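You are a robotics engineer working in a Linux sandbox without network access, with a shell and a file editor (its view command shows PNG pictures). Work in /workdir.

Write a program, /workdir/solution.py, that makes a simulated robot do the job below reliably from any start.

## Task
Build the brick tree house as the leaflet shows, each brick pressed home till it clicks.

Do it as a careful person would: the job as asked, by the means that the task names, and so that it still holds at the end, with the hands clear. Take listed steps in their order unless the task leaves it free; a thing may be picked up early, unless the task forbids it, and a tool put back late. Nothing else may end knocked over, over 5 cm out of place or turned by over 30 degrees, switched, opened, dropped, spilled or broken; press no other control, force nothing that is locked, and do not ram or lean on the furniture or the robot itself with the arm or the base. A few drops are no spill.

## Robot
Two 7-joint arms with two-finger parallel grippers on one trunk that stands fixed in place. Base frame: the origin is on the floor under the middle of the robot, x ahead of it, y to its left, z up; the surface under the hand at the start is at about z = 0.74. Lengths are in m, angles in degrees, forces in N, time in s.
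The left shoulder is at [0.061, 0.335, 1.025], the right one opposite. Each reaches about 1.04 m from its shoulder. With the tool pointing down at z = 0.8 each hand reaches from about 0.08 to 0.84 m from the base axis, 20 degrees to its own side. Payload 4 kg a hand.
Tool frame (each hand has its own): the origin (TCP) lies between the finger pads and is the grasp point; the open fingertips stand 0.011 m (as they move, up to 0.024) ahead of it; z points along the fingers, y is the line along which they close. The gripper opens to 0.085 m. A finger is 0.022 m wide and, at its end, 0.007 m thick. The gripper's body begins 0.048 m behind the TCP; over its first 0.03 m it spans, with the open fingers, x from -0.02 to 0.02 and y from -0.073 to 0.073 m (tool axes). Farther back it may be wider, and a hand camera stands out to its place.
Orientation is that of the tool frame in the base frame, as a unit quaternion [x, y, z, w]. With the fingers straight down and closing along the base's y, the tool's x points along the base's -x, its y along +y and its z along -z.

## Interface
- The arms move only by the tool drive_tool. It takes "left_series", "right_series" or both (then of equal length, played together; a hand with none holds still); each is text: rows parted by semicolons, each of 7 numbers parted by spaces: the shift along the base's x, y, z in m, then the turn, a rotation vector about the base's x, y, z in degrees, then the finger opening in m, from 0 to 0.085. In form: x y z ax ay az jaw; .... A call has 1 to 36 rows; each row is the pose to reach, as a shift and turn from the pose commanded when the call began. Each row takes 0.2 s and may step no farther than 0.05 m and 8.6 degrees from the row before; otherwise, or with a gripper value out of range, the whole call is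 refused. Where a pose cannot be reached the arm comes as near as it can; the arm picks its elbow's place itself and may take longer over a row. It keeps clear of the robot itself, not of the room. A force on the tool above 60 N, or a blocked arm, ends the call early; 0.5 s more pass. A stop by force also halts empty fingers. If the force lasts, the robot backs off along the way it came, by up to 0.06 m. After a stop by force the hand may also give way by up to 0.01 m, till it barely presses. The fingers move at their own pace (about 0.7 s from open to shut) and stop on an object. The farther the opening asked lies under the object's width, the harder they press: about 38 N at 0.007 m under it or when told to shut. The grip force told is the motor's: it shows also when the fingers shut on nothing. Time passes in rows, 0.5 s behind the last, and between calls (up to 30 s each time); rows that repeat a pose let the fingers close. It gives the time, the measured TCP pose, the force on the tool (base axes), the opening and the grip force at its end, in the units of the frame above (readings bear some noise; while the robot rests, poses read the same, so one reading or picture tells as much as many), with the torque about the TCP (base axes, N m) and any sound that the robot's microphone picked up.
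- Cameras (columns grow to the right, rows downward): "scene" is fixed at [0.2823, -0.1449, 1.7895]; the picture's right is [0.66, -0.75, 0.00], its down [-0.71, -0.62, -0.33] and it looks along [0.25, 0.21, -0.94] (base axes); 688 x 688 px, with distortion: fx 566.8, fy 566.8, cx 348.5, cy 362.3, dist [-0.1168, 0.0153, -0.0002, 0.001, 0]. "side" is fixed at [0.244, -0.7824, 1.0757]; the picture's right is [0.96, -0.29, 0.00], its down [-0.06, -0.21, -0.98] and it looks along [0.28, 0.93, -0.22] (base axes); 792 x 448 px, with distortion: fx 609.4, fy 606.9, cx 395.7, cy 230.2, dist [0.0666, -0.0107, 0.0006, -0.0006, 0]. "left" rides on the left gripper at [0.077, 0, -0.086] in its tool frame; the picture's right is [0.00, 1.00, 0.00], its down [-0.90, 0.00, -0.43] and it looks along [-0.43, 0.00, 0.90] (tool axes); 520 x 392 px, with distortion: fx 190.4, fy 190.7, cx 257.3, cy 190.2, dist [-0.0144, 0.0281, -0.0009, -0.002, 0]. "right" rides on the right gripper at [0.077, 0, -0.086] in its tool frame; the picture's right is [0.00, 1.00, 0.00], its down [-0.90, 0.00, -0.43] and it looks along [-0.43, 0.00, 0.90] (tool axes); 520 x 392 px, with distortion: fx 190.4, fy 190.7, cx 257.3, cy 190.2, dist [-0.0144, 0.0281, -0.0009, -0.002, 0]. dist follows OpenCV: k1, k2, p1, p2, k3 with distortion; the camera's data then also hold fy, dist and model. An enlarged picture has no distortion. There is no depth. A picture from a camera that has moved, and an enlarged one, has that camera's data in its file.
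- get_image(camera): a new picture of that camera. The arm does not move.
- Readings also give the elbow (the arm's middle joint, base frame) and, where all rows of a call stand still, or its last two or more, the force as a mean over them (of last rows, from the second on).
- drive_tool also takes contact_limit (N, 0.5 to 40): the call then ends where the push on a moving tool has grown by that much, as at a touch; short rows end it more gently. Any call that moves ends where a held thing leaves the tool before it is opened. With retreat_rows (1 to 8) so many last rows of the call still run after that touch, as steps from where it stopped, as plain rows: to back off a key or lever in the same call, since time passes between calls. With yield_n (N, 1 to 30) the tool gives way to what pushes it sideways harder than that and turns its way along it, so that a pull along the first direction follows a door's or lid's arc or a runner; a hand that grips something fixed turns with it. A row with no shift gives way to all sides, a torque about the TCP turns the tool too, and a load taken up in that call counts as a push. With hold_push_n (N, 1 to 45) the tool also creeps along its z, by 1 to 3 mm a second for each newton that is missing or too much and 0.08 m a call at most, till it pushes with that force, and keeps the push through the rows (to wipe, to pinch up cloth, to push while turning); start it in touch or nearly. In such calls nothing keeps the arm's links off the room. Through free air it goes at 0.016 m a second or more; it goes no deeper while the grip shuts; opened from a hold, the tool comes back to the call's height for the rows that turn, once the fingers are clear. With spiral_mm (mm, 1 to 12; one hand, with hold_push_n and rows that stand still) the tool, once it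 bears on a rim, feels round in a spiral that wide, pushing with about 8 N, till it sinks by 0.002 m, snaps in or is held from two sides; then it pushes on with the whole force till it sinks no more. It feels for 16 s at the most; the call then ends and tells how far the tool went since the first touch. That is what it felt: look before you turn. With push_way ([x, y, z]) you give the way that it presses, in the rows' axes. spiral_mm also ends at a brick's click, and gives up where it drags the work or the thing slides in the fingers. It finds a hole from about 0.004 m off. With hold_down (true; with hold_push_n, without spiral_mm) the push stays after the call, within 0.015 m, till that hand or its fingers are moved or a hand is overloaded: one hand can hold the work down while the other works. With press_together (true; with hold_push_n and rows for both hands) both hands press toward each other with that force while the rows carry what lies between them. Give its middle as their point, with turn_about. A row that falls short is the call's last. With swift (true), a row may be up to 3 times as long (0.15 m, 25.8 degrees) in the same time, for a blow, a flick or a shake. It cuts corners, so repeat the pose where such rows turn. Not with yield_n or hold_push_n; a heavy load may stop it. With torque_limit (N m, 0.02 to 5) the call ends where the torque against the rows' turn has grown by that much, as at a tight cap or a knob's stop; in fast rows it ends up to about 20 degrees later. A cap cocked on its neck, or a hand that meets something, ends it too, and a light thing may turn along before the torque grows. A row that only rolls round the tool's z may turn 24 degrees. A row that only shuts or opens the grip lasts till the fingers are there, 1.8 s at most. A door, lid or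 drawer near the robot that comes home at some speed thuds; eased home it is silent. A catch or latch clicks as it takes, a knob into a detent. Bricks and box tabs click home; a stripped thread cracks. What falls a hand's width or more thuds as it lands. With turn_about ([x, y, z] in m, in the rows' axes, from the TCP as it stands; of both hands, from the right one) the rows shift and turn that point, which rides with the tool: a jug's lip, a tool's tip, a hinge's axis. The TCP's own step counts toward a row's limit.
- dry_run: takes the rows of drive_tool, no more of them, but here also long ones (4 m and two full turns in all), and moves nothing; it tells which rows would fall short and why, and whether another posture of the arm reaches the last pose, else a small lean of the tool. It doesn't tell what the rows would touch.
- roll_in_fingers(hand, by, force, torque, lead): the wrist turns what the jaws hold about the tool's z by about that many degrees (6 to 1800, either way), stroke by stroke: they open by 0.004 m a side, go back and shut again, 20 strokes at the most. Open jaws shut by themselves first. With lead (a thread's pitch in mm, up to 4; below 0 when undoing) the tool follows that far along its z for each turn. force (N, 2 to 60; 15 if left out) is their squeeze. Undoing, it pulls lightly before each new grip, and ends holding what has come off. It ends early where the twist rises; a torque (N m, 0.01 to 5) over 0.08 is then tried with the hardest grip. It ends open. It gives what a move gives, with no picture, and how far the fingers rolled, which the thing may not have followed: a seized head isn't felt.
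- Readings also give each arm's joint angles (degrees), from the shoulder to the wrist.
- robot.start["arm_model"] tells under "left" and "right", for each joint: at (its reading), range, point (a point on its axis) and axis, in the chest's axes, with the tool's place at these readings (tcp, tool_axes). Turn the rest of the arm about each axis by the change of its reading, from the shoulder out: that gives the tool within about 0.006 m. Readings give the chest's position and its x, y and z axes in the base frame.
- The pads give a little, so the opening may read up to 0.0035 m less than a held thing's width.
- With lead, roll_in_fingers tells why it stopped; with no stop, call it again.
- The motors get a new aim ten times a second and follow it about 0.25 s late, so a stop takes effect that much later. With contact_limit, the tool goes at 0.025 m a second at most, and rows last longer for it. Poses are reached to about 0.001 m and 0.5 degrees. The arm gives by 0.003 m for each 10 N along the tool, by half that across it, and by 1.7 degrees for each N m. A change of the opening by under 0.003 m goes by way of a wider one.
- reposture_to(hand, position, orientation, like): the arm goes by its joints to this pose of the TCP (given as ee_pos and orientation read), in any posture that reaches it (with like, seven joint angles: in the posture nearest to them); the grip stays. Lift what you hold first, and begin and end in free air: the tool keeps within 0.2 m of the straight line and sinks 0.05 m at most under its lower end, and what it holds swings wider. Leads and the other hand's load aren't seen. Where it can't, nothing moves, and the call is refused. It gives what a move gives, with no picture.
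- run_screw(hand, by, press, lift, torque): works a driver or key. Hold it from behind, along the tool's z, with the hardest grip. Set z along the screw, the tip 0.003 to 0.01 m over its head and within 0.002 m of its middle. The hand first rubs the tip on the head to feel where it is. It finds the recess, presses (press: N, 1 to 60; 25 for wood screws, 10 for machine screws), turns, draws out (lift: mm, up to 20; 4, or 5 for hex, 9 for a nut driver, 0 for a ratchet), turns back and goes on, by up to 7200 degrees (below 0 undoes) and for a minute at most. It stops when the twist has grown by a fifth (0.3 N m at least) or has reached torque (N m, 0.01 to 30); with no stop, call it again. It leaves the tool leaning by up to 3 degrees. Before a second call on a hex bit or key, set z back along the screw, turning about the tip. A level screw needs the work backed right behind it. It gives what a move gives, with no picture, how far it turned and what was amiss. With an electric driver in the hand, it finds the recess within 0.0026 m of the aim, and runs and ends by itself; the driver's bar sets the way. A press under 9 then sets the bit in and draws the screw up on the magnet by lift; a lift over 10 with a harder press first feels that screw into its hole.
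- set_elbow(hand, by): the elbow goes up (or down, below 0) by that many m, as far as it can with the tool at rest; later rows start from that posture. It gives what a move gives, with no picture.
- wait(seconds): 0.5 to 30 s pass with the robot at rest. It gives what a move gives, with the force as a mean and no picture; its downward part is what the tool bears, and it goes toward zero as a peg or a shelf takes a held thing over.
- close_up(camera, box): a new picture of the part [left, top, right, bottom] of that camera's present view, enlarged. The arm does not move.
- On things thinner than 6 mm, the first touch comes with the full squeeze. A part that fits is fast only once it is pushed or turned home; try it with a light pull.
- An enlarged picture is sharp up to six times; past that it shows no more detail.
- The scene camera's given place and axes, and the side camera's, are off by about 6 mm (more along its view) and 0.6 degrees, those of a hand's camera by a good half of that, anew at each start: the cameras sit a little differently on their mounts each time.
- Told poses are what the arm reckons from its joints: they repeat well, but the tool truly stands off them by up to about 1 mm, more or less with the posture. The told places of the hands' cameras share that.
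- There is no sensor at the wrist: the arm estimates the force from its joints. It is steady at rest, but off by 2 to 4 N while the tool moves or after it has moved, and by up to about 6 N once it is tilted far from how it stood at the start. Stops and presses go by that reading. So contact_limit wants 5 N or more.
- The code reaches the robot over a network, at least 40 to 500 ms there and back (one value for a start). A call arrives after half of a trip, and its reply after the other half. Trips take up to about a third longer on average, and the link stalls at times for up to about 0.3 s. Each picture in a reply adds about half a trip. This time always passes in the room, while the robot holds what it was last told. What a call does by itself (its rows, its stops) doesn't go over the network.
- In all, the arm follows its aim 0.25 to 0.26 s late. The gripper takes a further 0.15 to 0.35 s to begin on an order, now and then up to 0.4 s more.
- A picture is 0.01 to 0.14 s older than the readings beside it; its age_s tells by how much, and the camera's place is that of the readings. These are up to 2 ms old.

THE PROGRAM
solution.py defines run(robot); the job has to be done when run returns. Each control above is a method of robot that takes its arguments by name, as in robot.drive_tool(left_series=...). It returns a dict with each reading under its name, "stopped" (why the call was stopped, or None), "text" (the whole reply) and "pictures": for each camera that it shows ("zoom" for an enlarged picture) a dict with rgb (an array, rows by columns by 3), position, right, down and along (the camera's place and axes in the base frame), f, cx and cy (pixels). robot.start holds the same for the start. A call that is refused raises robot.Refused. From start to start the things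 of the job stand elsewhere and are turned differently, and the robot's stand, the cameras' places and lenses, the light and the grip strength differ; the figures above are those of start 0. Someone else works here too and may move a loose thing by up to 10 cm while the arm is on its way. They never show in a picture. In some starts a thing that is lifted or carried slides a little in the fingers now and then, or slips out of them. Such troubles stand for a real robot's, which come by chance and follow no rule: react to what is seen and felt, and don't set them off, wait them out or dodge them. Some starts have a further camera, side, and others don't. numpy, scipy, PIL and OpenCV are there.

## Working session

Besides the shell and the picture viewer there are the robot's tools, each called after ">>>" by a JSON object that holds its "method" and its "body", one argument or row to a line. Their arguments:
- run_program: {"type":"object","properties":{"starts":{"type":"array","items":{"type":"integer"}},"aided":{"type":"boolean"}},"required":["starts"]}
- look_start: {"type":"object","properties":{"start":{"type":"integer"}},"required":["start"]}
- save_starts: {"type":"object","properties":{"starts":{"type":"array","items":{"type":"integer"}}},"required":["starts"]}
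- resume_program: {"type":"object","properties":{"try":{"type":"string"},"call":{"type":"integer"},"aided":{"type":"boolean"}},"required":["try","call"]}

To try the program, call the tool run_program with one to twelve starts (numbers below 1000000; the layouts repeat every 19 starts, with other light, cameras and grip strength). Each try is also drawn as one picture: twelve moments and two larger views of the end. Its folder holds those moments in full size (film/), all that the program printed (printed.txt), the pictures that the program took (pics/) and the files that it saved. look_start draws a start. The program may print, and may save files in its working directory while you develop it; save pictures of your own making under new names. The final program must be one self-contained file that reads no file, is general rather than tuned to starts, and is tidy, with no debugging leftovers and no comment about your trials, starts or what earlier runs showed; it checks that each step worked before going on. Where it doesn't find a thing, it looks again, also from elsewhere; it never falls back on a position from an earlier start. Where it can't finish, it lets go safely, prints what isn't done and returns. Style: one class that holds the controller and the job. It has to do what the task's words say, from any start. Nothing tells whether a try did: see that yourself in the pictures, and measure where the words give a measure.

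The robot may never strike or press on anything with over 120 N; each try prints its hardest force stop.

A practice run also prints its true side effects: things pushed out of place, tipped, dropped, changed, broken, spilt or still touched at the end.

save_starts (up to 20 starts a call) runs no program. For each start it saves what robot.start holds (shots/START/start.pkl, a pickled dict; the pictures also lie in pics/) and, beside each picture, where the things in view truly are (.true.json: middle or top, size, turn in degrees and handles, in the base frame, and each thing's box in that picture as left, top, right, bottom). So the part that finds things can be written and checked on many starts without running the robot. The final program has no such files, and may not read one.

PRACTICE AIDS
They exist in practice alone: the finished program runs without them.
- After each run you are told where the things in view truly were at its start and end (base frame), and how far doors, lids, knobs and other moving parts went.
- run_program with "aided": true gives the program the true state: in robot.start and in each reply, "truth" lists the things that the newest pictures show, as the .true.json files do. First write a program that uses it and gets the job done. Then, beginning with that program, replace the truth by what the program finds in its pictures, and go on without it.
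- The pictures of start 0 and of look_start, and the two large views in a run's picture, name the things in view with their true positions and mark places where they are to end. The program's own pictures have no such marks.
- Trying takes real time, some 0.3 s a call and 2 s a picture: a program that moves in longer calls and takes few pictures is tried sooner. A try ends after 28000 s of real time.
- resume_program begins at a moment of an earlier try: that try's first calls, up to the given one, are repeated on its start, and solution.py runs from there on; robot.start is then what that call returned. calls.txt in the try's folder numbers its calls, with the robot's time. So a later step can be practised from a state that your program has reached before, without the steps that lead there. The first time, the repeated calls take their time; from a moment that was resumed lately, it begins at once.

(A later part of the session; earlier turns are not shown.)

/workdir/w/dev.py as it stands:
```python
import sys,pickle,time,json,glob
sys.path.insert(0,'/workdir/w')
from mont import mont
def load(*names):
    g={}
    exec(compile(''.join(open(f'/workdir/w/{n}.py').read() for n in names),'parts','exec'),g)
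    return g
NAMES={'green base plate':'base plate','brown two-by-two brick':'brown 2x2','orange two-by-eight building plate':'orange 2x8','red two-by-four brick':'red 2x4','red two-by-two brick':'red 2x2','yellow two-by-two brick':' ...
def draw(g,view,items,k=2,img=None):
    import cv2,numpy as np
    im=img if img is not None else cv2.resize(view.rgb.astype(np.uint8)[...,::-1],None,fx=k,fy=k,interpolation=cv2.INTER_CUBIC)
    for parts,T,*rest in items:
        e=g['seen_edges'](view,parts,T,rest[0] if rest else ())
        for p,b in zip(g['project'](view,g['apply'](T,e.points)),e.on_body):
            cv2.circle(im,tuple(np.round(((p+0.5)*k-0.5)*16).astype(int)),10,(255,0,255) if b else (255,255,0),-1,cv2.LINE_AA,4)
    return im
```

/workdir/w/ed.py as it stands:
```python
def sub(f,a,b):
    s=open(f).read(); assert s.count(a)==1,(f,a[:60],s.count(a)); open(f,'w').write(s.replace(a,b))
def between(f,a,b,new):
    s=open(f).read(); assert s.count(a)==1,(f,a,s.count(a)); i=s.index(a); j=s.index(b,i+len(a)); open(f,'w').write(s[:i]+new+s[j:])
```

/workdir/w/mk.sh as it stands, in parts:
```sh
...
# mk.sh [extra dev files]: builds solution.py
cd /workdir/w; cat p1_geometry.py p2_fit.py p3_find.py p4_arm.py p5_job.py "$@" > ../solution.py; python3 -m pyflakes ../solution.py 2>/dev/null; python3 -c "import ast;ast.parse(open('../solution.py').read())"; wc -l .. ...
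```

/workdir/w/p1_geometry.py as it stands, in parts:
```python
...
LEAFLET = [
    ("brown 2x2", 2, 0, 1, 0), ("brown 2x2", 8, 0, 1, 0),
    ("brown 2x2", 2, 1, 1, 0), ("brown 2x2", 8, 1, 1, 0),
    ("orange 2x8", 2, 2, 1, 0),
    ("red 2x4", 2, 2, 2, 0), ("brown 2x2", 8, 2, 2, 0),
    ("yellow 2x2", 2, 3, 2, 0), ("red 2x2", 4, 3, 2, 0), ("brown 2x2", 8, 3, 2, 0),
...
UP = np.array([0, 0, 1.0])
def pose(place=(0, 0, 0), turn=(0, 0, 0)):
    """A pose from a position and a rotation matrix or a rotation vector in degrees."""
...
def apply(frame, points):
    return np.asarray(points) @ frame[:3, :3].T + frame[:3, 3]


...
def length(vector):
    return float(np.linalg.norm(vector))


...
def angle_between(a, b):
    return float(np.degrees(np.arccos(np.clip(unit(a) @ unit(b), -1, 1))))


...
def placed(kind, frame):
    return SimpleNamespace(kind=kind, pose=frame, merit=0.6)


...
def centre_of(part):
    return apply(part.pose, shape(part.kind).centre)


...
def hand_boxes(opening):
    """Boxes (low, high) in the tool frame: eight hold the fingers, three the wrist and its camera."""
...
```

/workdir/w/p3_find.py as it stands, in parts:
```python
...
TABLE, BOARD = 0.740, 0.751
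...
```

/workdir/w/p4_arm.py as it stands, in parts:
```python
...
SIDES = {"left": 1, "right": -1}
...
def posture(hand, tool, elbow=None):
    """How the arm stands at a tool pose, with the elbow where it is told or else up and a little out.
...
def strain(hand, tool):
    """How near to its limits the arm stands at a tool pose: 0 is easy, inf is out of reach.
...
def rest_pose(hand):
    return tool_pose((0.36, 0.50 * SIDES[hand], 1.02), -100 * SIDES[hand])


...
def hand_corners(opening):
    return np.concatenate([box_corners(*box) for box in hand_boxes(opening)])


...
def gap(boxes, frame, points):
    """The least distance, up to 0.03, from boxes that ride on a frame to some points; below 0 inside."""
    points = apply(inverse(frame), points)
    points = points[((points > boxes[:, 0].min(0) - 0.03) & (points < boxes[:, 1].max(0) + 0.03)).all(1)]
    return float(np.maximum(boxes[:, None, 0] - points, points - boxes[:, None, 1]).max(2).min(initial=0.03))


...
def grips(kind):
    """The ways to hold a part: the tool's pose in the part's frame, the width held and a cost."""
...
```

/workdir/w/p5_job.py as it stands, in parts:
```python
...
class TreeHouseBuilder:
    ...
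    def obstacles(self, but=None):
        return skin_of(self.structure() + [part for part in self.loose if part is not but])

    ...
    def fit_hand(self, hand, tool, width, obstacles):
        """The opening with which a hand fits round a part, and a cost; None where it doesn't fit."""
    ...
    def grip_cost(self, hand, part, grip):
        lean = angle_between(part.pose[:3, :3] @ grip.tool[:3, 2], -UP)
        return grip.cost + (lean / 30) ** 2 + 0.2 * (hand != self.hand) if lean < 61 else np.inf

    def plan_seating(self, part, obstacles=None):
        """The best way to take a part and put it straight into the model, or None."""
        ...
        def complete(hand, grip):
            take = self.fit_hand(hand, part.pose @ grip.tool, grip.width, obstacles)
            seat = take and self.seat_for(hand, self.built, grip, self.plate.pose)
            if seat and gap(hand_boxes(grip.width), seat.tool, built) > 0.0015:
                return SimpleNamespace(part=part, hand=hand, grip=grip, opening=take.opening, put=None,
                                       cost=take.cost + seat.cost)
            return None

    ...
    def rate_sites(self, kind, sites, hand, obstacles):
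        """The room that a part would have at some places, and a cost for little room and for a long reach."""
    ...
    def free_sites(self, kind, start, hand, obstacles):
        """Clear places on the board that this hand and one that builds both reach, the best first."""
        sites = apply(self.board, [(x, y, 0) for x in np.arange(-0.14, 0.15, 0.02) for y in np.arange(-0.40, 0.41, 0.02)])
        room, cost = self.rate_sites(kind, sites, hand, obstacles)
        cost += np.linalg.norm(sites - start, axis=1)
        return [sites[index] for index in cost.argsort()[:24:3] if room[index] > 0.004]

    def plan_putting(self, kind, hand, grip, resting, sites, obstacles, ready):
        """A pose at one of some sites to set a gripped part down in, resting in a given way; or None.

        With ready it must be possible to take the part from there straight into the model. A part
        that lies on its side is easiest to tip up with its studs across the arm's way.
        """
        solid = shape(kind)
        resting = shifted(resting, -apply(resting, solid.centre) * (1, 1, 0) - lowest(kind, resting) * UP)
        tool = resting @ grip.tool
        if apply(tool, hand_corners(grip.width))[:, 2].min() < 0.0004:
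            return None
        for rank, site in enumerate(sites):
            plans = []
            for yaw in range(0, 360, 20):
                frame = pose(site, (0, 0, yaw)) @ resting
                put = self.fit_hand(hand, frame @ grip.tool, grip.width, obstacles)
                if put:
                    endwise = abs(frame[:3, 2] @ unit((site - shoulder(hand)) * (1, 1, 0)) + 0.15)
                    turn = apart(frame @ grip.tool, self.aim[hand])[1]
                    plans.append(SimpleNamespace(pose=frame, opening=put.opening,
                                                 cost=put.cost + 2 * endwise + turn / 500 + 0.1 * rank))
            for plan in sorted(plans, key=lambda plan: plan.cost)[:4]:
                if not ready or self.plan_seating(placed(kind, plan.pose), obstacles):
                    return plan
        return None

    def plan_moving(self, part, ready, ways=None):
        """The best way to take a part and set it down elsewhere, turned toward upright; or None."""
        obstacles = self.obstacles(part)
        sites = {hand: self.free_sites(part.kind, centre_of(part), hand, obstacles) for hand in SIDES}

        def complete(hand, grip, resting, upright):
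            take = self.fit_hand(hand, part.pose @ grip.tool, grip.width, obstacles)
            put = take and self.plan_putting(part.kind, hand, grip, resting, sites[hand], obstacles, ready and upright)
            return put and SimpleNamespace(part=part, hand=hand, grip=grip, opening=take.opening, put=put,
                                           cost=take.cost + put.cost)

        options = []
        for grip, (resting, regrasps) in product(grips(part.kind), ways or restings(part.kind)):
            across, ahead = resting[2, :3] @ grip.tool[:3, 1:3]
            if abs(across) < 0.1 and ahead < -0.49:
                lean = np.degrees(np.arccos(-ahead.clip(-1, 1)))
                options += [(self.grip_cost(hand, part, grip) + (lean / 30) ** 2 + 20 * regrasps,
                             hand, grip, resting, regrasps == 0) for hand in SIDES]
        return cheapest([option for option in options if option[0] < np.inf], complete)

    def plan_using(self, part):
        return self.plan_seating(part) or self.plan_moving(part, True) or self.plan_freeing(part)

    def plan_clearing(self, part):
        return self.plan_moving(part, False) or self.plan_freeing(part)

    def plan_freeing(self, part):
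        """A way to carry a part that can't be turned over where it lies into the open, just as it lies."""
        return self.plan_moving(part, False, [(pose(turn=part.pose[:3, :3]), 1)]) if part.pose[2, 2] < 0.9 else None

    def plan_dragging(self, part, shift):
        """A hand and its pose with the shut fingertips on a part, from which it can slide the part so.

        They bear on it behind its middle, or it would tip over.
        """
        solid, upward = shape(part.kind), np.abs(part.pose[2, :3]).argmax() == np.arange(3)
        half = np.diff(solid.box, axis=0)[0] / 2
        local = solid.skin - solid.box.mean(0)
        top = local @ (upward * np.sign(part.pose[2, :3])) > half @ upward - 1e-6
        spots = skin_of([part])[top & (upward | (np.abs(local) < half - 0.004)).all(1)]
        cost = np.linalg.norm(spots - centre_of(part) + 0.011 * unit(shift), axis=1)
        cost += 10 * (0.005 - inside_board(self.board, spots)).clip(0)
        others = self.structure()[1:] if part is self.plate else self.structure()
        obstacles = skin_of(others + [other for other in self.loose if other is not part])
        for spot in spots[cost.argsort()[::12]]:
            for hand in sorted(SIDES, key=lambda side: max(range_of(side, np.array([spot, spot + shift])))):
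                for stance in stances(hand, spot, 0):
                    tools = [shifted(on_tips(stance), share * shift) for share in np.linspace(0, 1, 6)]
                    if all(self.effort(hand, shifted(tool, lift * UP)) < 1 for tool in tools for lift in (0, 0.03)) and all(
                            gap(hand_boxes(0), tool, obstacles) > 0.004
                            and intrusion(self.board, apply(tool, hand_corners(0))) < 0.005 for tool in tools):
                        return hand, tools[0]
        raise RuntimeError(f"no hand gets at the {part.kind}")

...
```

```bash
cd /workdir/w; cat p4_arm.py; cat v1.py | head -30; cat mock.py | head -40; grep -n ' pic ' ../runs/039_start264063/trace.txt | awk '$2>860 && $2<1180' | head -40
```

```text
# ---------------------------------------------------------------- the arms and their room

SIDES = {"left": 1, "right": -1}
SHOULDER = np.array([0.061, 0.335, 1.025])
UPPER_ARM, FOREARM, WRIST_TO_TCP = 0.421, 0.314, 0.310
STRETCH, ELBOW_OUT = 0.722, 15
DOWN = np.diag([1.0, -1.0, -1.0])
WIDE = 0.085
REST_JOINTS = [-79, 15, -60, 103, 13, 70, 115]  # either arm at its rest, with the elbow up and a little out


def shoulder(hand):
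    return SHOULDER * (1, SIDES[hand], 1)


def range_of(hand, points):
    """How far points are from a shoulder, as seen from above."""
    return np.linalg.norm((points - shoulder(hand))[..., :2], axis=-1)


def wrist_of(tool):
    return tool[:3, 3] - WRIST_TO_TCP * tool[:3, 2]


def tool_pose(place, yaw, lean=(0, 0, 0)):
    """The tool pointing down with its x axis (the camera's side) toward yaw, then tipped by lean."""
    return pose(place, lean) @ pose(turn=(0, 0, yaw)) @ pose(turn=DOWN)


def posture(hand, tool, elbow=None):
    """How the arm stands at a tool pose, with the elbow where it is told or else up and a little out.

    The yaw is counted on from the forearm's heading, so that turning from one yaw to
    another never runs through the wrist's end stop.
    """
    wrist = wrist_of(tool)
    stretch = length(wrist - shoulder(hand))
    if elbow is None:
        way = unit(wrist - shoulder(hand))
        along = min((UPPER_ARM ** 2 - FOREARM ** 2 + stretch ** 2) / (2 * stretch), UPPER_ARM)
        up = Rotation.from_rotvec(-SIDES[hand] * ELBOW_OUT * way, degrees=True).apply(unit(UP - way[2] * way))
        elbow = shoulder(hand) + along * way + np.sqrt(UPPER_ARM ** 2 - along ** 2) * up
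    lean = turn_between(-UP, tool[:3, 2])
    forearm, side = apply(pose(turn=-lean), [wrist - elbow, tool[:3, 0]])
    heading = np.degrees(np.arctan2(forearm[1], forearm[0]))
    twist = wrapped(np.degrees(np.arctan2(side[1], side[0])) - heading)
    stoop = np.cross(unit(wrist - elbow), tool[:3, 2]) @ unit(np.cross(UP, wrist - shoulder(hand)))
    return SimpleNamespace(stretch=stretch, bend=angle_between(wrist - elbow, tool[:3, 2]), stoop=stoop,
                           twist=twist, yaw=heading + twist, lean=lean)


def strain(hand, tool):
    """How near to its limits the arm stands at a tool pose: 0 is easy, inf is out of reach.

    The hand must stoop from the forearm's line: a straight wrist would have to spin round.
    """
    if not 0.33 < length(wrist_of(tool) - shoulder(hand)) < STRETCH:
        return np.inf
    arm = posture(hand, tool)
    if arm.stoop < 0.33 or arm.bend > 108 or abs(arm.twist) > 150:
        return np.inf
    return (abs(arm.twist) / 180) ** 2 + np.maximum(0, (20 * (arm.stretch - 0.69), (arm.bend - 95) / 20, 0.55 - arm.stoop)).sum()


def rest_pose(hand):
    return tool_pose((0.36, 0.50 * SIDES[hand], 1.02), -100 * SIDES[hand])


def drawn_in(hand, tool):
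    """The pose itself, or where that is too far, the nearest one at its height."""
    way = wrist_of(tool) - shoulder(hand)
    excess = length(way[:2]) - np.sqrt(max(STRETCH ** 2 - way[2] ** 2, 0))
    return shifted(tool, -max(excess, 0) * unit(way * (1, 1, 0)))


def path_through(hand, poses, step, elbow=None):
    """Tool poses at most a step apart, from the first of some poses through the others."""
    arms = [posture(hand, tool, None if index else elbow) for index, tool in enumerate(poses)]
    states = [np.r_[tool[:3, 3], arm.yaw, arm.lean] for tool, arm in zip(poses, arms)]
    path = []
    for start, end in zip(states, states[1:]):
        way = end - start
        count = int(np.ceil(max(length(way[:3]) / step, (abs(way[3]) + length(way[4:])) / 8, 1)))
        path += [tool_pose(state[:3], state[3], state[4:]) for state in np.linspace(start, end, count + 1)[1:]]
    return path


def stances(hand, point, yaw):
    """Tool poses at a point: first upright and near a yaw, then leaning ever more toward the shoulder."""
    outward = unit((point - shoulder(hand)) * (1, 1, 0))
    choices = sorted(product(range(0, 51, 10), range(-180, 180, 20)), key=lambda pair: 4 * pair[0] + abs(pair[1]))
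    return (tool_pose(point, yaw + turn, lean * np.cross(outward, UP)) for lean, turn in choices)


@lru_cache(None)
def hand_corners(opening):
    return np.concatenate([box_corners(*box) for box in hand_boxes(opening)])


def on_tips(stance):
    """The tool, turned as at a stance, with the lowest part of its shut fingertips at that point."""
    corners = apply(stance, hand_corners(0))
    return shifted(stance, stance[:3, 3] - corners[corners[:, 2] < corners[:, 2].min() + 0.001].mean(0))


def gap(boxes, frame, points):
    """The least distance, up to 0.03, from boxes that ride on a frame to some points; below 0 inside."""
    points = apply(inverse(frame), points)
    points = points[((points > boxes[:, 0].min(0) - 0.03) & (points < boxes[:, 1].max(0) + 0.03)).all(1)]
    return float(np.maximum(boxes[:, None, 0] - points, points - boxes[:, None, 1]).max(2).min(initial=0.03))


def inside_board(board, points):
    """How far points are within the board's rim, as seen from above."""
    return (BOARD_HALF - np.abs(apply(inverse(board), points)[..., :2])).min(-1)


def ground_under(board, points):
    return np.where(inside_board(board, points) > -0.004, BOARD, TABLE)


def intrusion(board, points):
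    """How deep points reach to where other things stand: the leaflet behind the board, low things beside it."""
    x, y, z = apply(inverse(board), points).T
    behind = x - BOARD_HALF[0] - 0.45 * (z + BOARD - TABLE)
    beside = np.minimum(np.abs(y) - BOARD_HALF[1] - 0.015, 0.065 - z)
    return max(0.0, behind.max(), beside.max())


@lru_cache(None)
def grips(kind):
    """The ways to hold a part: the tool's pose in the part's frame, the width held and a cost."""
    solid, found = shape(kind), []
    for axis, sign, angle in product(range(3), (1, -1), np.arange(0, 360, 7.5)):
        width = round(solid.box[1, axis] - solid.box[0, axis], 4)
        across = sign * np.eye(3)[axis]
        ahead = Rotation.from_rotvec(angle * across, degrees=True).apply(np.eye(3)[axis - 1])
        axes = np.c_[np.cross(across, ahead), across, ahead]
        middle = solid.box.mean(0) if axis == 2 else solid.centre
        if solid.sloped:
            middle = middle + [(0, 0, -0.005), (0, 0, 0), (-0.008, 0, 0)][axis]
        awkward = axis == 2 or axis == 0 and solid.period != 90
        for back, shift in product((0, 0.001, 0.002, 0.003, 0.0045, 0.006), (0, -0.02, 0.02, -0.04, 0.04)):
            if (width < 0.07 and abs(shift) <= (solid.half[0] - 0.012) * (axis > 0)
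                    and (solid.height == BRICK or back < 0.0011 + 0.011 * abs(axes[2, 0]))):
                tool = pose(middle + (shift, 0, 0) + (0.0026 - back - fingertip(width)) * ahead, axes)
                found.append(SimpleNamespace(tool=tool, width=width, cost=100 * back + 30 * abs(shift) + awkward,
                                             seats=not awkward and not shift and ahead[2] < -0.96))
    return found


def restings(kind):
    """How a part can be set down: the turn that rests it, and the regrasps it then still needs.

    Slopes and plates, which can't stand on an end, are set on an edge from which they tip upright.
    """
    solid = shape(kind)
    tips = (-72, 72) if solid.height == PLATE else (-90, 53 if solid.sloped else 90)
    found = [(pose(), 0)] + [(pose(turn=(0, tip, 0)), 1) for tip in tips]
    if solid.height == BRICK:
        found += [(pose(turn=(sign * 90, 0, 0)), 1 + (solid.half[0] > 0.035)) for sign in (1, -1)]
    return found


def cheapest(options, complete):
    """The best plan from options (cost, ...), where complete(...) gives a plan with a further cost, or None."""
    best = None
    for cost, *option in sorted(options, key=lambda entry: entry[0]):
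        if best and cost > best.cost:
            break
        plan = complete(*option)
        if plan:
            plan.cost += cost
            best = plan if not best or plan.cost < best.cost else best
    return best
from dev import *
import numpy as np, cv2
g=load('p1_geometry','p2_fit','p3_find','p4_arm','p5_job'); globals().update(g)
def view_of(l):
    pic=dict(l['pic']); pic['rgb']=cv2.imdecode(pic['rgb'],1)
    return make_view(pic,l['offset'],l['tool'],l['jaw'])
if __name__=='__main__':
    L=pickle.load(open('../runs/010_start0/log.pkl','rb'))
    ims=[]
    for i in (0,1):
        v=view_of(L[i]); h=L[i+1]['held']
        print(v.rgb.shape, v.f)
        im=draw(g,v,[([(h['kind'],np.eye(4))],L[i]['tool']@inverse(h['tool']))],k=3)
        raw=cv2.resize(v.rgb.astype(np.uint8)[...,::-1],None,fx=3,fy=3,interpolation=cv2.INTER_CUBIC)
        c=project(v,apply(L[i]['tool']@inverse(h['tool']),(0,0,0.01)))*3
        x,y=c.astype(int); ims.append(np.hstack([raw[y-350:y+300,x-350:x+350],im[y-350:y+300,x-350:x+350]]))
    cv2.imwrite('m1.png',np.vstack(ims))
"""Planner on the true layouts, without physics or pictures."""
from dev import *
import numpy as np
g=load('p1_geometry','p2_fit','p3_find','p4_arm','p5_job'); globals().update(g)
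np.set_printoptions(precision=1,suppress=True,linewidth=200)
def truth(s):
    T={}
    for f in glob.glob(f'/workdir/shots/{s}/pics/*.true.json'):
        j=json.load(open(f)); j=j if isinstance(j,list) else j.get('things',j)
        for t in j: T[(t['name'],tuple(t['centre']))]=t
    P=[]
    for t in T.values():
        k=NAMES[t['name']]; so=shape(k); R=pose(turn=(0,0,t['yaw']))
        if t['tilt']>60: R=pose(turn=(0,0,t['yaw']))@pose(turn=(90,0,0))
        elif t['tilt']: R=pose(turn=(0,t['tilt']*(1 if t['centre'][0]>0.66 else -1),0))@R
        F=shifted(R,np.array(t['centre'])-apply(R,so.box.mean(0))); z=0.751 if t['foot_top_z'][0]>0.746 else 0.740
        P.append(placed(k,shifted(F,(z-lowest(k,F))*UP)))
    return P
class Rob:
    Refused=ValueError
    def __init__(s,n): s.start=pickle.load(open(f'/workdir/shots/{n}/start.pkl','rb'))
class M(TreeHouseBuilder):
    def tool(s,h): return s.aim[h] if hasattr(s,'aim') else super().tool(h)
    def path_to(s,*goals,step=0.045): return path_through(s.hand,[s.aim[s.hand],*goals],step)
    def drive(s,path,**k):
        for p in path:
            if length(wrist_of(p)-shoulder(s.hand))>0.729: s.note.append('FAR%.0f'%(1000*length(wrist_of(p)-shoulder(s.hand)))); break
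        s.rows+=len(path)+3; s.aim[s.hand]=path[-1]; s.readings[s.hand+'_grip_width']=s.held.width if s.held else s.jaw[s.hand]
        if k.get('contact_limit')==6: s.aim[s.hand]=shifted(path[-1],0.016*UP); return 'touch'
    def picture(s,*a): return None
    def arrives(s,goals):
        lo=min(posture(s.hand,p).stoop for p in s.path_to(*goals))
        if lo<0.3: s.note.append('STOOP%.2f'%lo)
        return True
    def inspect(s,p,h,yaw): s.look_at(centre_of(p),0.15,yaw,h); return p
    def find_plate(s):
        s.look_at(centre_of(s.plate),0.3)
        if inside_board(s.board,centre_of(s.plate))>0: s.plate.pose=pose((*s.plate.pose[:2,3],BOARD),(0,0,np.degrees(np.arctan2(s.plate.pose[1,0],s.plate.pose[0,0]))))
    def survey(s): pass
    def set_down(s,put):
439:  865 c546    pic 96 look_at_place left [570. 245. 836.] 0.15
442:  869 c549    pic 97 inspect left [642. 340. 765.] 0.13
444:  873 c552    pic 98 inspect left [642. 341. 765.] 0.16
447:  898 c566    pic 99 inspect left [643. 368. 767.] 0.13
449:  903 c569    pic 100 inspect left [643. 367. 767.] 0.16
452:  930 c583    pic 101 inspect left [643. 368. 767.] 0.13
454:  938 c587    pic 102 inspect left [643. 367. 767.] 0.16
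457:  966 c601    pic 103 inspect left [643. 368. 767.] 0.13
459:  971 c604    pic 104 inspect left [644. 368. 767.] 0.16
462:  997 c617    pic 105 inspect left [643. 368. 767.] 0.13
464: 1004 c621    pic 106 inspect left [643. 367. 767.] 0.16
467: 1043 c636    pic 107 inspect left [643. 368. 767.] 0.13
469: 1050 c640    pic 108 inspect left [643. 368. 767.] 0.16
472: 1084 c655    pic 109 inspect left [643. 368. 767.] 0.13
474: 1091 c659    pic 110 inspect left [643. 367. 767.] 0.16
477: 1127 c674    pic 111 inspect left [643. 368. 767.] 0.13
479: 1136 c678    pic 112 inspect left [644. 365. 767.] 0.16
482: 1172 c694    pic 113 inspect left [643. 368. 761.] 0.13
```

```bash
cd /workdir/w; sed -n 440,482p ../runs/039_start264063/trace.txt | cut -c1-260; cat > t20.py <<'E'
from v1 import *
np.set_printoptions(precision=1,suppress=True,linewidth=200)
run,idx=sys.argv[1].split(':'); idx=int(idx)
L=pickle.load(open(glob.glob('../runs/%s/log.pkl'%run)[0],'rb')); e=L[idx]
B=TreeHouseBuilder; b=B.__new__(B)
b.board=e['board']; b.plate=placed('base plate',e['plate']); b.built=e['built']; b.loose=[placed(k,p) for k,p in e['loose']]
b.hand=e['hand']; b.aim={h:rest_pose(h) for h in SIDES}; b.aim[b.hand]=e['tool']; b.avoid=[]; b.lane=np.zeros((0,3)); b.held=None
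def brief(p): return '%s@%s tilt%.0f yaw%.0f z%s' % (p.kind, np.round(1000*centre_of(p)).astype(int), angle_between(p.pose[:3, 2], UP), np.degrees(np.arctan2(p.pose[1, 0], p.pose[0, 0])),p.pose[:3,2])
for p in b.loose: print(brief(p))
part=[p for p in b.loose if p.kind==LEAFLET[b.built][0]][0]
if __name__=='__main__':
    t=time.time(); plan=b.plan_using(part); print(time.time()-t, plan.hand, plan.cost, brief(placed(part.kind,plan.put.pose)) if plan.put else 'seat')
E
python3 t20.py 039_start264063:101
```

```text
  865 c546     plate fit 0.78 rim 0.81 n 133 moved [ 0.5 -0.4 -0.1] [-0.   0.1  0. ]
  865 c546    PROUD 8 0.47 beside 0.37 merit 0.74 scores ['0.74', '0.74', '0.74', '0.74', '0.73'] clicks 9 real 1228 cpu 193
  869 c549    pic 97 inspect left [642. 340. 765.] 0.13
  869 c549     fresh: brown 2x2@[642 341 765] tilt180 yaw-139 m0.79 | missing 0
  873 c552    pic 98 inspect left [642. 341. 765.] 0.16
  873 c552     fresh: brown 2x2@[642 341 765] tilt180 yaw-139 m0.75 | missing 0
  873 c552  TAKE brown 2x2@[642 341 765] tilt180 yaw-139 m0.75 left lean 30 gripcost 0.4 cost 27.2 open 0.048 PUT brown 2x2@[643 368 767] tilt90 yaw0 m0.60
  898 c566    pic 99 inspect left [643. 368. 767.] 0.13
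  898 c566     fresh: brown 2x2@[643 367 767] tilt90 yaw1 m0.72 | missing 0
  903 c569    pic 100 inspect left [643. 367. 767.] 0.16
  903 c569     fresh: brown 2x2@[643 367 767] tilt90 yaw1 m0.67 | missing 0
  903 c569  TAKE brown 2x2@[643 367 767] tilt90 yaw1 m0.67 left lean 0 gripcost 0.0 cost 21.0 open 0.048 PUT brown 2x2@[643 368 767] tilt90 yaw0 m0.60
  930 c583    pic 101 inspect left [643. 368. 767.] 0.13
  930 c583     fresh: brown 2x2@[643 367 767] tilt90 yaw-0 m0.83 | missing 0
  938 c587    pic 102 inspect left [643. 367. 767.] 0.16
  938 c587     fresh: brown 2x2@[644 367 767] tilt90 yaw-0 m0.67 | missing 0
  938 c587  TAKE brown 2x2@[644 367 767] tilt90 yaw-0 m0.67 left lean 0 gripcost 0.0 cost 21.3 open 0.048 PUT brown 2x2@[643 368 767] tilt90 yaw0 m0.60
  966 c601    pic 103 inspect left [643. 368. 767.] 0.13
  966 c601     fresh: brown 2x2@[644 368 767] tilt90 yaw-0 m0.70 | missing 0
  971 c604    pic 104 inspect left [644. 368. 767.] 0.16
  971 c604     fresh: brown 2x2@[643 367 767] tilt90 yaw0 m0.69 | missing 0
  971 c604  TAKE brown 2x2@[643 367 767] tilt90 yaw0 m0.69 left lean 0 gripcost 1.0 cost 21.7 open 0.039 PUT brown 2x2@[643 368 767] tilt90 yaw0 m0.60
  997 c617    pic 105 inspect left [643. 368. 767.] 0.13
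  997 c617     fresh: brown 2x2@[643 367 767] tilt90 yaw-0 m0.76 | missing 0
 1004 c621    pic 106 inspect left [643. 367. 767.] 0.16
 1004 c621     fresh: brown 2x2@[643 367 767] tilt90 yaw-0 m0.65 | missing 0
 1004 c621  TAKE brown 2x2@[643 367 767] tilt90 yaw-0 m0.65 left lean 30 gripcost 0.0 cost 22.9 open 0.048 PUT brown 2x2@[643 368 767] tilt90 yaw0 m0.60
 1043 c636    pic 107 inspect left [643. 368. 767.] 0.13
 1043 c636     fresh: brown 2x2@[643 368 767] tilt90 yaw-0 m0.69 | missing 0
 1050 c640    pic 108 inspect left [643. 368. 767.] 0.16
 1050 c640     fresh: brown 2x2@[643 368 767] tilt90 yaw-0 m0.70 | missing 0
 1050 c640  TAKE brown 2x2@[643 368 767] tilt90 yaw-0 m0.70 left lean 30 gripcost 0.0 cost 23.5 open 0.048 PUT brown 2x2@[643 368 767] tilt90 yaw0 m0.60
 1084 c655    pic 109 inspect left [643. 368. 767.] 0.13
 1084 c655     fresh: brown 2x2@[643 367 767] tilt90 yaw0 m0.78 | missing 0
 1091 c659    pic 110 inspect left [643. 367. 767.] 0.16
 1091 c659     fresh: brown 2x2@[643 367 767] tilt90 yaw0 m0.66 | missing 0
 1091 c659  TAKE brown 2x2@[643 367 767] tilt90 yaw0 m0.66 left lean 0 gripcost 0.0 cost 23.6 open 0.048 PUT brown 2x2@[643 368 767] tilt90 yaw-140 m0.60
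 1127 c674    pic 111 inspect left [643. 368. 767.] 0.13
 1127 c674     fresh: brown 2x2@[644 365 767] tilt90 yaw-140 m0.80 | missing 0
 1136 c678    pic 112 inspect left [644. 365. 767.] 0.16
 1136 c678     fresh: brown 2x2@[644 366 767] tilt90 yaw40 m0.68 | missing 0
 1136 c678  TAKE brown 2x2@[644 366 767] tilt90 yaw40 m0.68 left lean 30 gripcost 0.4 cost 9.0 open 0.048 PUT brown 2x2@[643 368 761] tilt0 yaw180 m0.60
 1172 c694    pic 113 inspect left [643. 368. 761.] 0.13
green 2x6@[735  89 761] tilt0 yaw146 z[0. 0. 1.]
green 2x2@[616  27 761] tilt0 yaw61 z[-0.  0.  1.]
blue slope@[ 676 -163  764] tilt128 yaw3 z[-0.7  0.3 -0.6]
blue slope@[493 366 761] tilt0 yaw-120 z[0. 0. 1.]
light green 2x4@[542  97 761] tilt0 yaw126 z[-0. -0.  1.]
brown 2x2@[643 368 767] tilt90 yaw0 z[ 0. -1.  0.]
1.9238085746765137 left 20.996935302477823 brown 2x2@[643 368 767] tilt90 yaw0 z[ 0. -1.  0.]
```

```bash
cd /workdir/w; cat > t21.py <<'E'
from t20 import *
obst=b.obstacles(part)
for hand in SIDES:
  sites=b.free_sites(part.kind,centre_of(part),hand,obst); print(hand,np.round(np.array(sites)*1000).astype(int).tolist())
  for grip in grips(part.kind):
    across,ahead=grip.tool[2,1:3]
    if abs(across)<0.1 and ahead<-0.49 and b.grip_cost(hand,part,grip)<np.inf and grip.cost in (0,1,0.6,1.6):
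        tool=part.pose@grip.tool; take=b.fit_hand(hand,tool,grip.width,obst); arm=posture(hand,tool)
        corners=apply(tool,hand_corners(0.048))
        print('  gc %.1f'%grip.cost,'z',tool[:3,2],'x',tool[:3,0],'strain %.2f'%strain(hand,tool),'stoop %.2f bend %.0f tw %.0f st %.3f'%(arm.stoop,arm.bend,arm.twist,arm.stretch),'gap %.4f'%gap(hand_boxes(0.048),tool,obst),'low %.4f'%(corners[:,2].min()-BOARD),'take',bool(take),'put',take and bool(b.plan_putting(part.kind,hand,grip,pose(),sites,obst,True)))
E
python3 t21.py 039_start264063:101
```

```text
green 2x6@[735  89 761] tilt0 yaw146 z[0. 0. 1.]
green 2x2@[616  27 761] tilt0 yaw61 z[-0.  0.  1.]
blue slope@[ 676 -163  764] tilt128 yaw3 z[-0.7  0.3 -0.6]
blue slope@[493 366 761] tilt0 yaw-120 z[0. 0. 1.]
light green 2x4@[542  97 761] tilt0 yaw126 z[-0. -0.  1.]
brown 2x2@[643 368 767] tilt90 yaw0 z[ 0. -1.  0.]
left [[643, 368, 751], [623, 368, 751], [683, 368, 751], [623, 408, 751], [603, 368, 751], [703, 368, 751], [623, 428, 751], [583, 408, 751]]
  gc 0.0 z [ 0.   0.5 -0.9] x [0.  0.9 0.5] strain 0.52 stoop 0.74 bend 69 tw 130 st 0.598 gap 0.0021 low 0.0098 take True put False
  gc 0.6 z [ 0.   0.5 -0.9] x [0.  0.9 0.5] strain 0.52 stoop 0.74 bend 70 tw 130 st 0.598 gap 0.0034 low 0.0150 take True put False
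  gc 0.0 z [ 0.   0.6 -0.8] x [0.  0.8 0.6] strain 0.56 stoop 0.71 bend 74 tw 135 st 0.606 gap -0.0099 low 0.0086 take False put None
  gc 0.6 z [ 0.   0.6 -0.8] x [0.  0.8 0.6] strain 0.56 stoop 0.72 bend 75 tw 134 st 0.607 gap -0.0066 low 0.0134 take False put None
  gc 0.0 z [ 0.   0.7 -0.7] x [0.  0.7 0.7] strain 0.59 stoop 0.68 bend 80 tw 138 st 0.616 gap -0.0190 low 0.0076 take False put None
  gc 0.6 z [ 0.   0.7 -0.7] x [0.  0.7 0.7] strain 0.59 stoop 0.69 bend 81 tw 138 st 0.617 gap -0.0165 low 0.0119 take False put None
  gc 0.0 z [ 0.   0.8 -0.6] x [0.  0.6 0.8] strain 0.61 stoop 0.64 bend 86 tw 140 st 0.628 gap -0.0302 low 0.0067 take False put None
  gc 0.6 z [ 0.   0.8 -0.6] x [0.  0.6 0.8] strain 0.61 stoop 0.65 bend 87 tw 140 st 0.630 gap -0.0281 low 0.0104 take False put None
  gc 0.0 z [ 0.   0.9 -0.5] x [0.  0.5 0.9] strain 0.62 stoop 0.60 bend 92 tw 142 st 0.641 gap -0.0411 low 0.0060 take False put None
  gc 0.6 z [ 0.   0.9 -0.5] x [0.  0.5 0.9] strain 0.62 stoop 0.60 bend 93 tw 141 st 0.643 gap -0.0394 low 0.0090 take False put None
  gc 0.0 z [ 0.   0.9 -0.5] x [ 0.  -0.5 -0.9] strain 0.05 stoop 0.60 bend 92 tw -38 st 0.641 gap -0.0320 low -0.0188 take False put None
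  gc 0.6 z [ 0.   0.9 -0.5] x [ 0.  -0.5 -0.9] strain 0.05 stoop 0.60 bend 93 tw -39 st 0.643 gap -0.0301 low -0.0158 take False put None
  gc 0.0 z [ 0.   0.8 -0.6] x [ 0.  -0.6 -0.8] strain 0.05 stoop 0.64 bend 86 tw -40 st 0.628 gap -0.0215 low -0.0007 take False put None
  gc 0.6 z [ 0.   0.8 -0.6] x [ 0.  -0.6 -0.8] strain 0.05 stoop 0.65 bend 87 tw -40 st 0.630 gap -0.0190 low 0.0029 take False put None
  gc 0.0 z [ 0.   0.7 -0.7] x [ 0.  -0.7 -0.7] strain 0.05 stoop 0.68 bend 80 tw -42 st 0.616 gap -0.0143 low 0.0076 take False put None
  gc 0.6 z [ 0.   0.7 -0.7] x [ 0.  -0.7 -0.7] strain 0.05 stoop 0.69 bend 81 tw -42 st 0.617 gap -0.0142 low 0.0119 take False put None
  gc 0.0 z [ 0.   0.6 -0.8] x [ 0.  -0.8 -0.6] strain 0.06 stoop 0.71 bend 74 tw -45 st 0.606 gap -0.0142 low 0.0086 take False put None
  gc 0.6 z [ 0.   0.6 -0.8] x [ 0.  -0.8 -0.6] strain 0.06 stoop 0.72 bend 75 tw -46 st 0.607 gap -0.0141 low 0.0134 take False put None
  gc 0.0 z [ 0.   0.5 -0.9] x [ 0.  -0.9 -0.5] strain 0.08 stoop 0.74 bend 69 tw -50 st 0.598 gap -0.0136 low 0.0098 take False put None
  gc 0.6 z [ 0.   0.5 -0.9] x [ 0.  -0.9 -0.5] strain 0.08 stoop 0.74 bend 70 tw -50 st 0.598 gap -0.0121 low 0.0150 take False put None
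right [[543, -12, 751], [583, -52, 751], [563, -72, 751], [523, 8, 751], [523, -52, 751], [523, -72, 751], [523, -112, 751], [603, -52, 751]]
  gc 0.0 z [ 0.   0.5 -0.9] x [0.  0.9 0.5] strain inf stoop 0.88 bend 72 tw 51 st 0.793 gap 0.0021 low 0.0098 take False put None
  gc 0.6 z [ 0.   0.5 -0.9] x [0.  0.9 0.5] strain inf stoop 0.88 bend 72 tw 51 st 0.791 gap 0.0034 low 0.0150 take False put None
  gc 0.0 z [ 0.   0.6 -0.8] x [0.  0.8 0.6] strain inf stoop 0.80 bend 67 tw 55 st 0.768 gap -0.0099 low 0.0086 take False put None
  gc 0.6 z [ 0.   0.6 -0.8] x [0.  0.8 0.6] strain inf stoop 0.80 bend 67 tw 55 st 0.766 gap -0.0066 low 0.0134 take False put None
  gc 0.0 z [ 0.   0.7 -0.7] x [0.  0.7 0.7] strain inf stoop 0.69 bend 62 tw 62 st 0.748 gap -0.0190 low 0.0076 take False put None
  gc 0.6 z [ 0.   0.7 -0.7] x [0.  0.7 0.7] strain inf stoop 0.69 bend 63 tw 62 st 0.745 gap -0.0165 low 0.0119 take False put None
  gc 0.0 z [ 0.   0.8 -0.6] x [0.  0.6 0.8] strain inf stoop 0.52 bend 54 tw 73 st 0.732 gap -0.0302 low 0.0067 take False put None
  gc 0.6 z [ 0.   0.8 -0.6] x [0.  0.6 0.8] strain inf stoop 0.49 bend 52 tw 75 st 0.729 gap -0.0281 low 0.0104 take False put None
  gc 0.0 z [ 0.   0.9 -0.5] x [0.  0.5 0.9] strain inf stoop 0.30 bend 47 tw 89 st 0.722 gap -0.0411 low 0.0060 take False put None
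  gc 0.6 z [ 0.   0.9 -0.5] x [0.  0.5 0.9] strain inf stoop 0.29 bend 46 tw 91 st 0.718 gap -0.0394 low 0.0090 take False put None
  gc 0.0 z [ 0.   0.9 -0.5] x [ 0.  -0.5 -0.9] strain inf stoop 0.30 bend 47 tw -91 st 0.722 gap -0.0320 low -0.0188 take False put None
  gc 0.6 z [ 0.   0.9 -0.5] x [ 0.  -0.5 -0.9] strain inf stoop 0.29 bend 46 tw -89 st 0.718 gap -0.0301 low -0.0158 take False put None
  gc 0.0 z [ 0.   0.8 -0.6] x [ 0.  -0.6 -0.8] strain inf stoop 0.52 bend 54 tw -107 st 0.732 gap -0.0215 low -0.0007 take False put None
  gc 0.6 z [ 0.   0.8 -0.6] x [ 0.  -0.6 -0.8] strain inf stoop 0.49 bend 52 tw -105 st 0.729 gap -0.0190 low 0.0029 take False put None
  gc 0.0 z [ 0.   0.7 -0.7] x [ 0.  -0.7 -0.7] strain inf stoop 0.69 bend 62 tw -118 st 0.748 gap -0.0143 low 0.0076 take False put None
  gc 0.6 z [ 0.   0.7 -0.7] x [ 0.  -0.7 -0.7] strain inf stoop 0.69 bend 63 tw -118 st 0.745 gap -0.0142 low 0.0119 take False put None
  gc 0.0 z [ 0.   0.6 -0.8] x [ 0.  -0.8 -0.6] strain inf stoop 0.80 bend 67 tw -125 st 0.768 gap -0.0142 low 0.0086 take False put None
  gc 0.6 z [ 0.   0.6 -0.8] x [ 0.  -0.8 -0.6] strain inf stoop 0.80 bend 67 tw -125 st 0.766 gap -0.0141 low 0.0134 take False put None
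  gc 0.0 z [ 0.   0.5 -0.9] x [ 0.  -0.9 -0.5] strain inf stoop 0.88 bend 72 tw -129 st 0.793 gap -0.0136 low 0.0098 take False put None
  gc 0.6 z [ 0.   0.5 -0.9] x [ 0.  -0.9 -0.5] strain inf stoop 0.88 bend 72 tw -129 st 0.791 gap -0.0121 low 0.0150 take False put None
```

```bash
cd /workdir/w; mkdir -p bak4; cp p*_*.py bak4/; sed -n 40,100p mock.py; (time python3 mock.py > mk1.txt) 2>&1 | tail -3; tail -22 mk1.txt | cut -c1-220
```

```text
    def set_down(s,put):
        super().set_down(put); p=s.loose[-1]
        if 0.1<p.pose[2,2]<0.9:
            F=pose(p.pose[:3,3],pose(turn=turn_between(p.pose[:3,2],UP))[:3,:3]@p.pose[:3,:3]); F[2,3]=BOARD; p.pose=F; s.note.append('tip')
    def calibrate(s,h): pass
    def take(s,p):
        s.note.append(('' if not p.put else 'mv:')+p.hand[0]+'%.0f'%angle_between((p.part.pose@p.grip.tool)[:3,2],-UP)+('(%s %.1f)'%(p.part.kind,p.cost) if p.cost>5 else '')); super().take(p)
    def drag(s,p,sh): s.note.append('DRAG %s %s'%(p.kind,sh[:2]*1000)); super().drag(p,sh)
    def seat(s):
        seat=s.seat_for(s.hand,s.built,s.held,s.plate.pose); s.travel(shifted(seat.tool,HOVER*UP)); s.aim[s.hand]=seat.tool; s.release(0.046); s.built+=1
if __name__=='__main__':
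  for n in map(int,sys.argv[1:]):
    P=truth(n); m=M(Rob(n)); m.note=[]; m.rows=0; m.plate=[p for p in P if p.kind=='base plate'][0]; m.loose=[p for p in P if p is not m.plate]
    ys=[centre_of(p)[1] for p in P]; by={0:.03,1:.15,2:.16,3:.198,4:.25,5:.25,6:.198,7:.155,8:.144,9:.102,10:.15,11:.055,12:.15,13:.2,14:.146,15:.036,16:.215,17:.028,18:.178}[n]
    m.board=pose((0.661,by,BOARD)); t=time.time(); m.run(); print(n,'%.0fs'%(time.time()-t),'rows',m.rows,' '.join(m.note))
real	0m0.933s
user	0m0.538s
sys	0m0.048s
```

```bash
cd /workdir/w; cat > _e.py <<'E'
from ed import *
f='p5_job.py'
sub(f,'''        """Clear places on the board that this hand and one that builds both reach, the best first."""
        sites = apply(self.board, [(x, y, 0) for x in np.arange(-0.14, 0.15, 0.02) for y in np.arange(-0.40, 0.41, 0.02)])
        room, cost = self.rate_sites(kind, sites, hand, obstacles)
        cost += np.linalg.norm(sites - start, axis=1)
        return [sites[index] for index in cost.argsort()[:24:3] if room[index] > 0.004]
''','''        """Some clear places on the board that this hand and one that builds both reach, the best first."""
        sites = apply(self.board, [(x, y, 0) for x in np.arange(-0.14, 0.15, 0.02) for y in np.arange(-0.40, 0.41, 0.02)])
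        room, cost = self.rate_sites(kind, sites, hand, obstacles)
        cost += np.linalg.norm(sites - start, axis=1)
        chosen = []
        for index in cost.argsort()[:150]:
            if room[index] > 0.004 and all(length(sites[index] - other) > 0.035 for other in chosen):
                chosen.append(sites[index])
        return chosen[:10]

    def handy(self, part, obstacles):
        """Whether a part can be taken straight into the model or, if it lies on its side, be tipped upright."""
        if part.pose[2, 2] > 0.9:
            return bool(self.plan_seating(part, obstacles))
        return any(self.fit_hand(hand, part.pose @ grip.tool, grip.width, obstacles) for grip in grips(part.kind)
                   if max(grip.tool[2, 2], (part.pose @ grip.tool)[2, 2]) < -0.7 for hand in SIDES)
''')
sub(f,'''        With ready it must be possible to take the part from there straight into the model. A part
        that lies on its side is easiest to tip up with its studs across the arm's way.
''','''        With ready it must lie handy there. On its side it is handiest with its studs across the arm's way.
''')
sub(f,'if not ready or self.plan_seating(placed(kind, plan.pose), obstacles):','if not ready or self.handy(placed(kind, plan.pose), obstacles):')
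sub(f,'def complete(hand, grip, resting, upright):','def complete(hand, grip, resting, regrasps):')
sub(f,'obstacles, ready and upright)','obstacles, ready and regrasps < 2)')
sub(f,'hand, grip, resting, regrasps == 0) for hand','hand, grip, resting, regrasps) for hand')
between(f,'    def plan_using(self, part):','    def plan_dragging(','''    def plan_using(self, part):
        """The best next move of a part that is to be built in, or None."""
        plan = self.plan_seating(part) or self.plan_moving(part, True)
        return plan or (self.plan_clearing(part) if part.pose[2, 2] < 0.9 else None)

    def plan_clearing(self, part):
        """A way to carry a part into the open: turned toward upright if it can be, else just as it lies."""
        return self.plan_moving(part, False) or self.plan_moving(part, False, [(pose(turn=part.pose[:3, :3]), 1)])

''')
E
cat ed.py; (timeout 500 python3 mock.py $(seq 0 18) > mk1.txt); python3 _e.py; grep -n 'plan_dragging\|plan_freeing' p5_job.py; timeout 500 python3 mock.py $(seq 0 18) > mk2.txt; paste -d'\n' <(grep rows mk1.txt) <(grep rows mk2.txt) | cut -c1-250; grep -c built mk1.txt mk2.txt
```

```text
def sub(f,a,b):
    s=open(f).read(); assert s.count(a)==1,(f,a[:60],s.count(a)); open(f,'w').write(s.replace(a,b))
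def between(f,a,b,new):
    s=open(f).read(); assert s.count(a)==1,(f,a,s.count(a)); i=s.index(a); j=s.index(b,i+len(a)); open(f,'w').write(s[:i]+new+s[j:])
572:    def plan_dragging(self, part, shift):
639:        hand, tool = self.plan_dragging(part, shift)
0 4s rows 1292 l0 l0 l0 r0 l0 r15 l7 l0 l0 l15 l0 l22 l7 r0 r0
0 4s rows 1292 l0 l0 l0 r0 l0 r15 l7 l0 l0 l15 l0 l22 l7 r0 r0
1 21s rows 1561 DRAG base plate [46. -2.] l0 l0 l0 l7 mv:r0 l0 l13 l15 l0 mv:r15 l0 mv:r0 l0 l0 mv:r0 l0 l7 l0 l0
1 19s rows 1561 DRAG base plate [46. -2.] l0 l0 l0 l7 mv:r0 l0 l13 l15 l0 mv:r15 l0 mv:r0 l0 l0 mv:r0 l0 l7 l0 l0
2 9s rows 1414 DRAG base plate [93. -6.] l0 l0 l0 l0 r0 r0 r7 l0 l14 r19 l0 l8 l0 mv:l23 l0 l0
2 9s rows 1414 DRAG base plate [93. -6.] l0 l0 l0 l0 r0 r0 r7 l0 l14 r19 l0 l8 l0 mv:l23 l0 l0
3 7s rows 1285 l0 l0 l7 l8 l15 l15 l15 l0 l14 mv:l0(brown 2x2 20.7) mv:l45(brown 2x2 6.7) l0 l7 l0 l0 l0 l7
3 7s rows 1285 l0 l0 l7 l8 l15 l15 l15 l0 l14 mv:l0(brown 2x2 20.7) mv:l45(brown 2x2 6.7) l0 l7 l0 l0 l0 l7
4 12s rows 1369 mv:l0 DRAG base plate [70.  6.] l0 l0 l0 l7 l7 l0 l7 l0 l0 l15 l0 l0 l0 mv:r15 l0 mv:r8 l0
4 13s rows 1369 mv:l0 DRAG base plate [70.  6.] l0 l0 l0 l7 l7 l0 l7 l0 l0 l15 l0 l0 l0 mv:r15 l0 mv:r8 l0
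5 15s rows 1399 mv:l0 DRAG base plate [-78. -21.] l0 l0 l0 l0 l0 l0 l15 l0 l0 mv:r17 l0 l0 l0 l0 l7 mv:r15 l0
5 16s rows 1399 mv:l0 DRAG base plate [-78. -21.] l0 l0 l0 l0 l0 l0 l15 l0 l0 mv:r17 l0 l0 l0 l0 l7 mv:r15 l0
6 7s rows 1293 l0 l0 l0 l0 mv:r8 l0 l0 l0 l0 l15 mv:l16 l0 l8 mv:l15 l0 l0 l7 l0
6 6s rows 1293 l0 l0 l0 l0 mv:r8 l0 l0 l0 l0 l15 mv:l16 l0 l8 mv:l15 l0 l0 l7 l0
7 27s rows 1624 l0 l0 l0 l0 mv:l23 l0 mv:r0 l0 l15 l0 l14 mv:r0 l0 mv:l14 l0 mv:l15 l0 l0 mv:r0 l0 l0
7 27s rows 1624 l0 l0 l0 l0 mv:l23 l0 mv:r0 l0 l15 l0 l14 mv:r0 l0 mv:l14 l0 mv:l15 l0 l0 mv:r0 l0 l0
8 20s rows 1512 l0 l8 l0 r7 l8 mv:r0 l0 r18 mv:r15 l0 l7 l15 l0 mv:r7 l0 l0 l15 l8
8 21s rows 1512 l0 l8 l0 r7 l8 mv:r0 l0 r18 mv:r15 l0 l7 l15 l0 mv:r7 l0 l0 l15 l8
9 19s rows 1527 mv:l0 mv:l0 mv:l0 DRAG base plate [ 97.4 -28. ] l0 l0 l0 l0 r7 l0 l0 l0 l0 l7 r0 l15 l0 l0 l0
9 18s rows 1527 mv:l0 mv:l0 mv:l0 DRAG base plate [ 97.4 -28. ] l0 l0 l0 l0 r7 l0 l0 l0 l0 l7 r0 l15 l0 l0 l0
10 4s rows 1413 DRAG base plate [50. -5.] l0 l0 l0 l0 r8 l0 l0 l0 r7 r15 l0 l7 DRAG green 2x6 [-50.   86.6] l0 r8 l8
10 5s rows 1413 DRAG base plate [50. -5.] l0 l0 l0 l0 r8 l0 l0 l0 r7 r15 l0 l7 DRAG green 2x6 [-50.   86.6] l0 r8 l8
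11 9s rows 1398 mv:l0 DRAG base plate [-77. 100.] l0 l0 l0 l0 mv:r15 l0 l8 l0 l0 l8 l0 l0 mv:r0 l0 l7 l0 l0
11 9s rows 1398 mv:l0 DRAG base plate [-77. 100.] l0 l0 l0 l0 mv:r15 l0 l8 l0 l0 l8 l0 l0 mv:r0 l0 l7 l0 l0
12 15s rows 1609 mv:l8 mv:l0 DRAG base plate [-226.4    6. ] l0 l0 l0 l0 r0 r8 r18 l0 r0 l0 l0 r0 mv:l30 l0 l0 r0
12 15s rows 1609 mv:l8 mv:l0 DRAG base plate [-226.4    6. ] l0 l0 l0 l0 r0 r8 r18 l0 r0 l0 l0 r0 mv:l30 l0 l0 r0
13 4s rows 1265 l0 l0 l0 l0 r7(orange 2x8 6.7) r0 l0 l0 r7 r20 l7 l19 l0 r15 l7
13 4s rows 1265 l0 l0 l0 l0 r7(orange 2x8 6.7) r0 l0 l0 r7 r20 l7 l19 l0 r15 l7
14 3s rows 1202 DRAG base plate [61. -2.] l0 l0 l0 l0 l15 l0 l7 l0 r0 r7 r0 l7 l0 l8 l0
14 3s rows 1202 DRAG base plate [61. -2.] l0 l0 l0 l0 l15 l0 l7 l0 r0 r7 r0 l7 l0 l8 l0
15 11s rows 1539 DRAG base plate [61.  2.] l0 l0 l8 l8 r0 mv:r15 l0 r8 r22 r7 mv:r22 l0 l0 r0 l8 r0 l0
15 12s rows 1539 DRAG base plate [61.  2.] l0 l0 l8 l8 r0 mv:r15 l0 r8 r22 r7 mv:r22 l0 l0 r0 l8 r0 l0
16 17s rows 1384 l0 l0 l0 l0 mv:l23 l0 r15 l0 l0 l7 mv:l22 l0 l0 l0 l0 l0 mv:l4 l0
16 17s rows 1384 l0 l0 l0 l0 mv:l23 l0 r15 l0 l0 l7 mv:l22 l0 l0 l0 l0 l0 mv:l4 l0
17 4s rows 1278 DRAG base plate [-127. -118.] l0 l0 l0 r0 r15 r0 r0 l0 r20 l7 l7 l23 l0 r0 r0
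17 4s rows 1278 DRAG base plate [-127. -118.] l0 l0 l0 r0 r15 r0 r0 l0 r20 l7 l7 l23 l0 r0 r0
18 12s rows 1465 DRAG base plate [-61.   4.] l0 l0 l0 l0 mv:r8 l0 l0 l0 l0 l7 l8 l8 mv:r23 l0 l0 l0 mv:r15 l0
18 12s rows 1465 DRAG base plate [-61.   4.] l0 l0 l0 l0 mv:r8 l0 l0 l0 l0 l7 l8 l8 mv:r23 l0 l0 l0 mv:r15 l0
mk1.txt:19
mk2.txt:19
```

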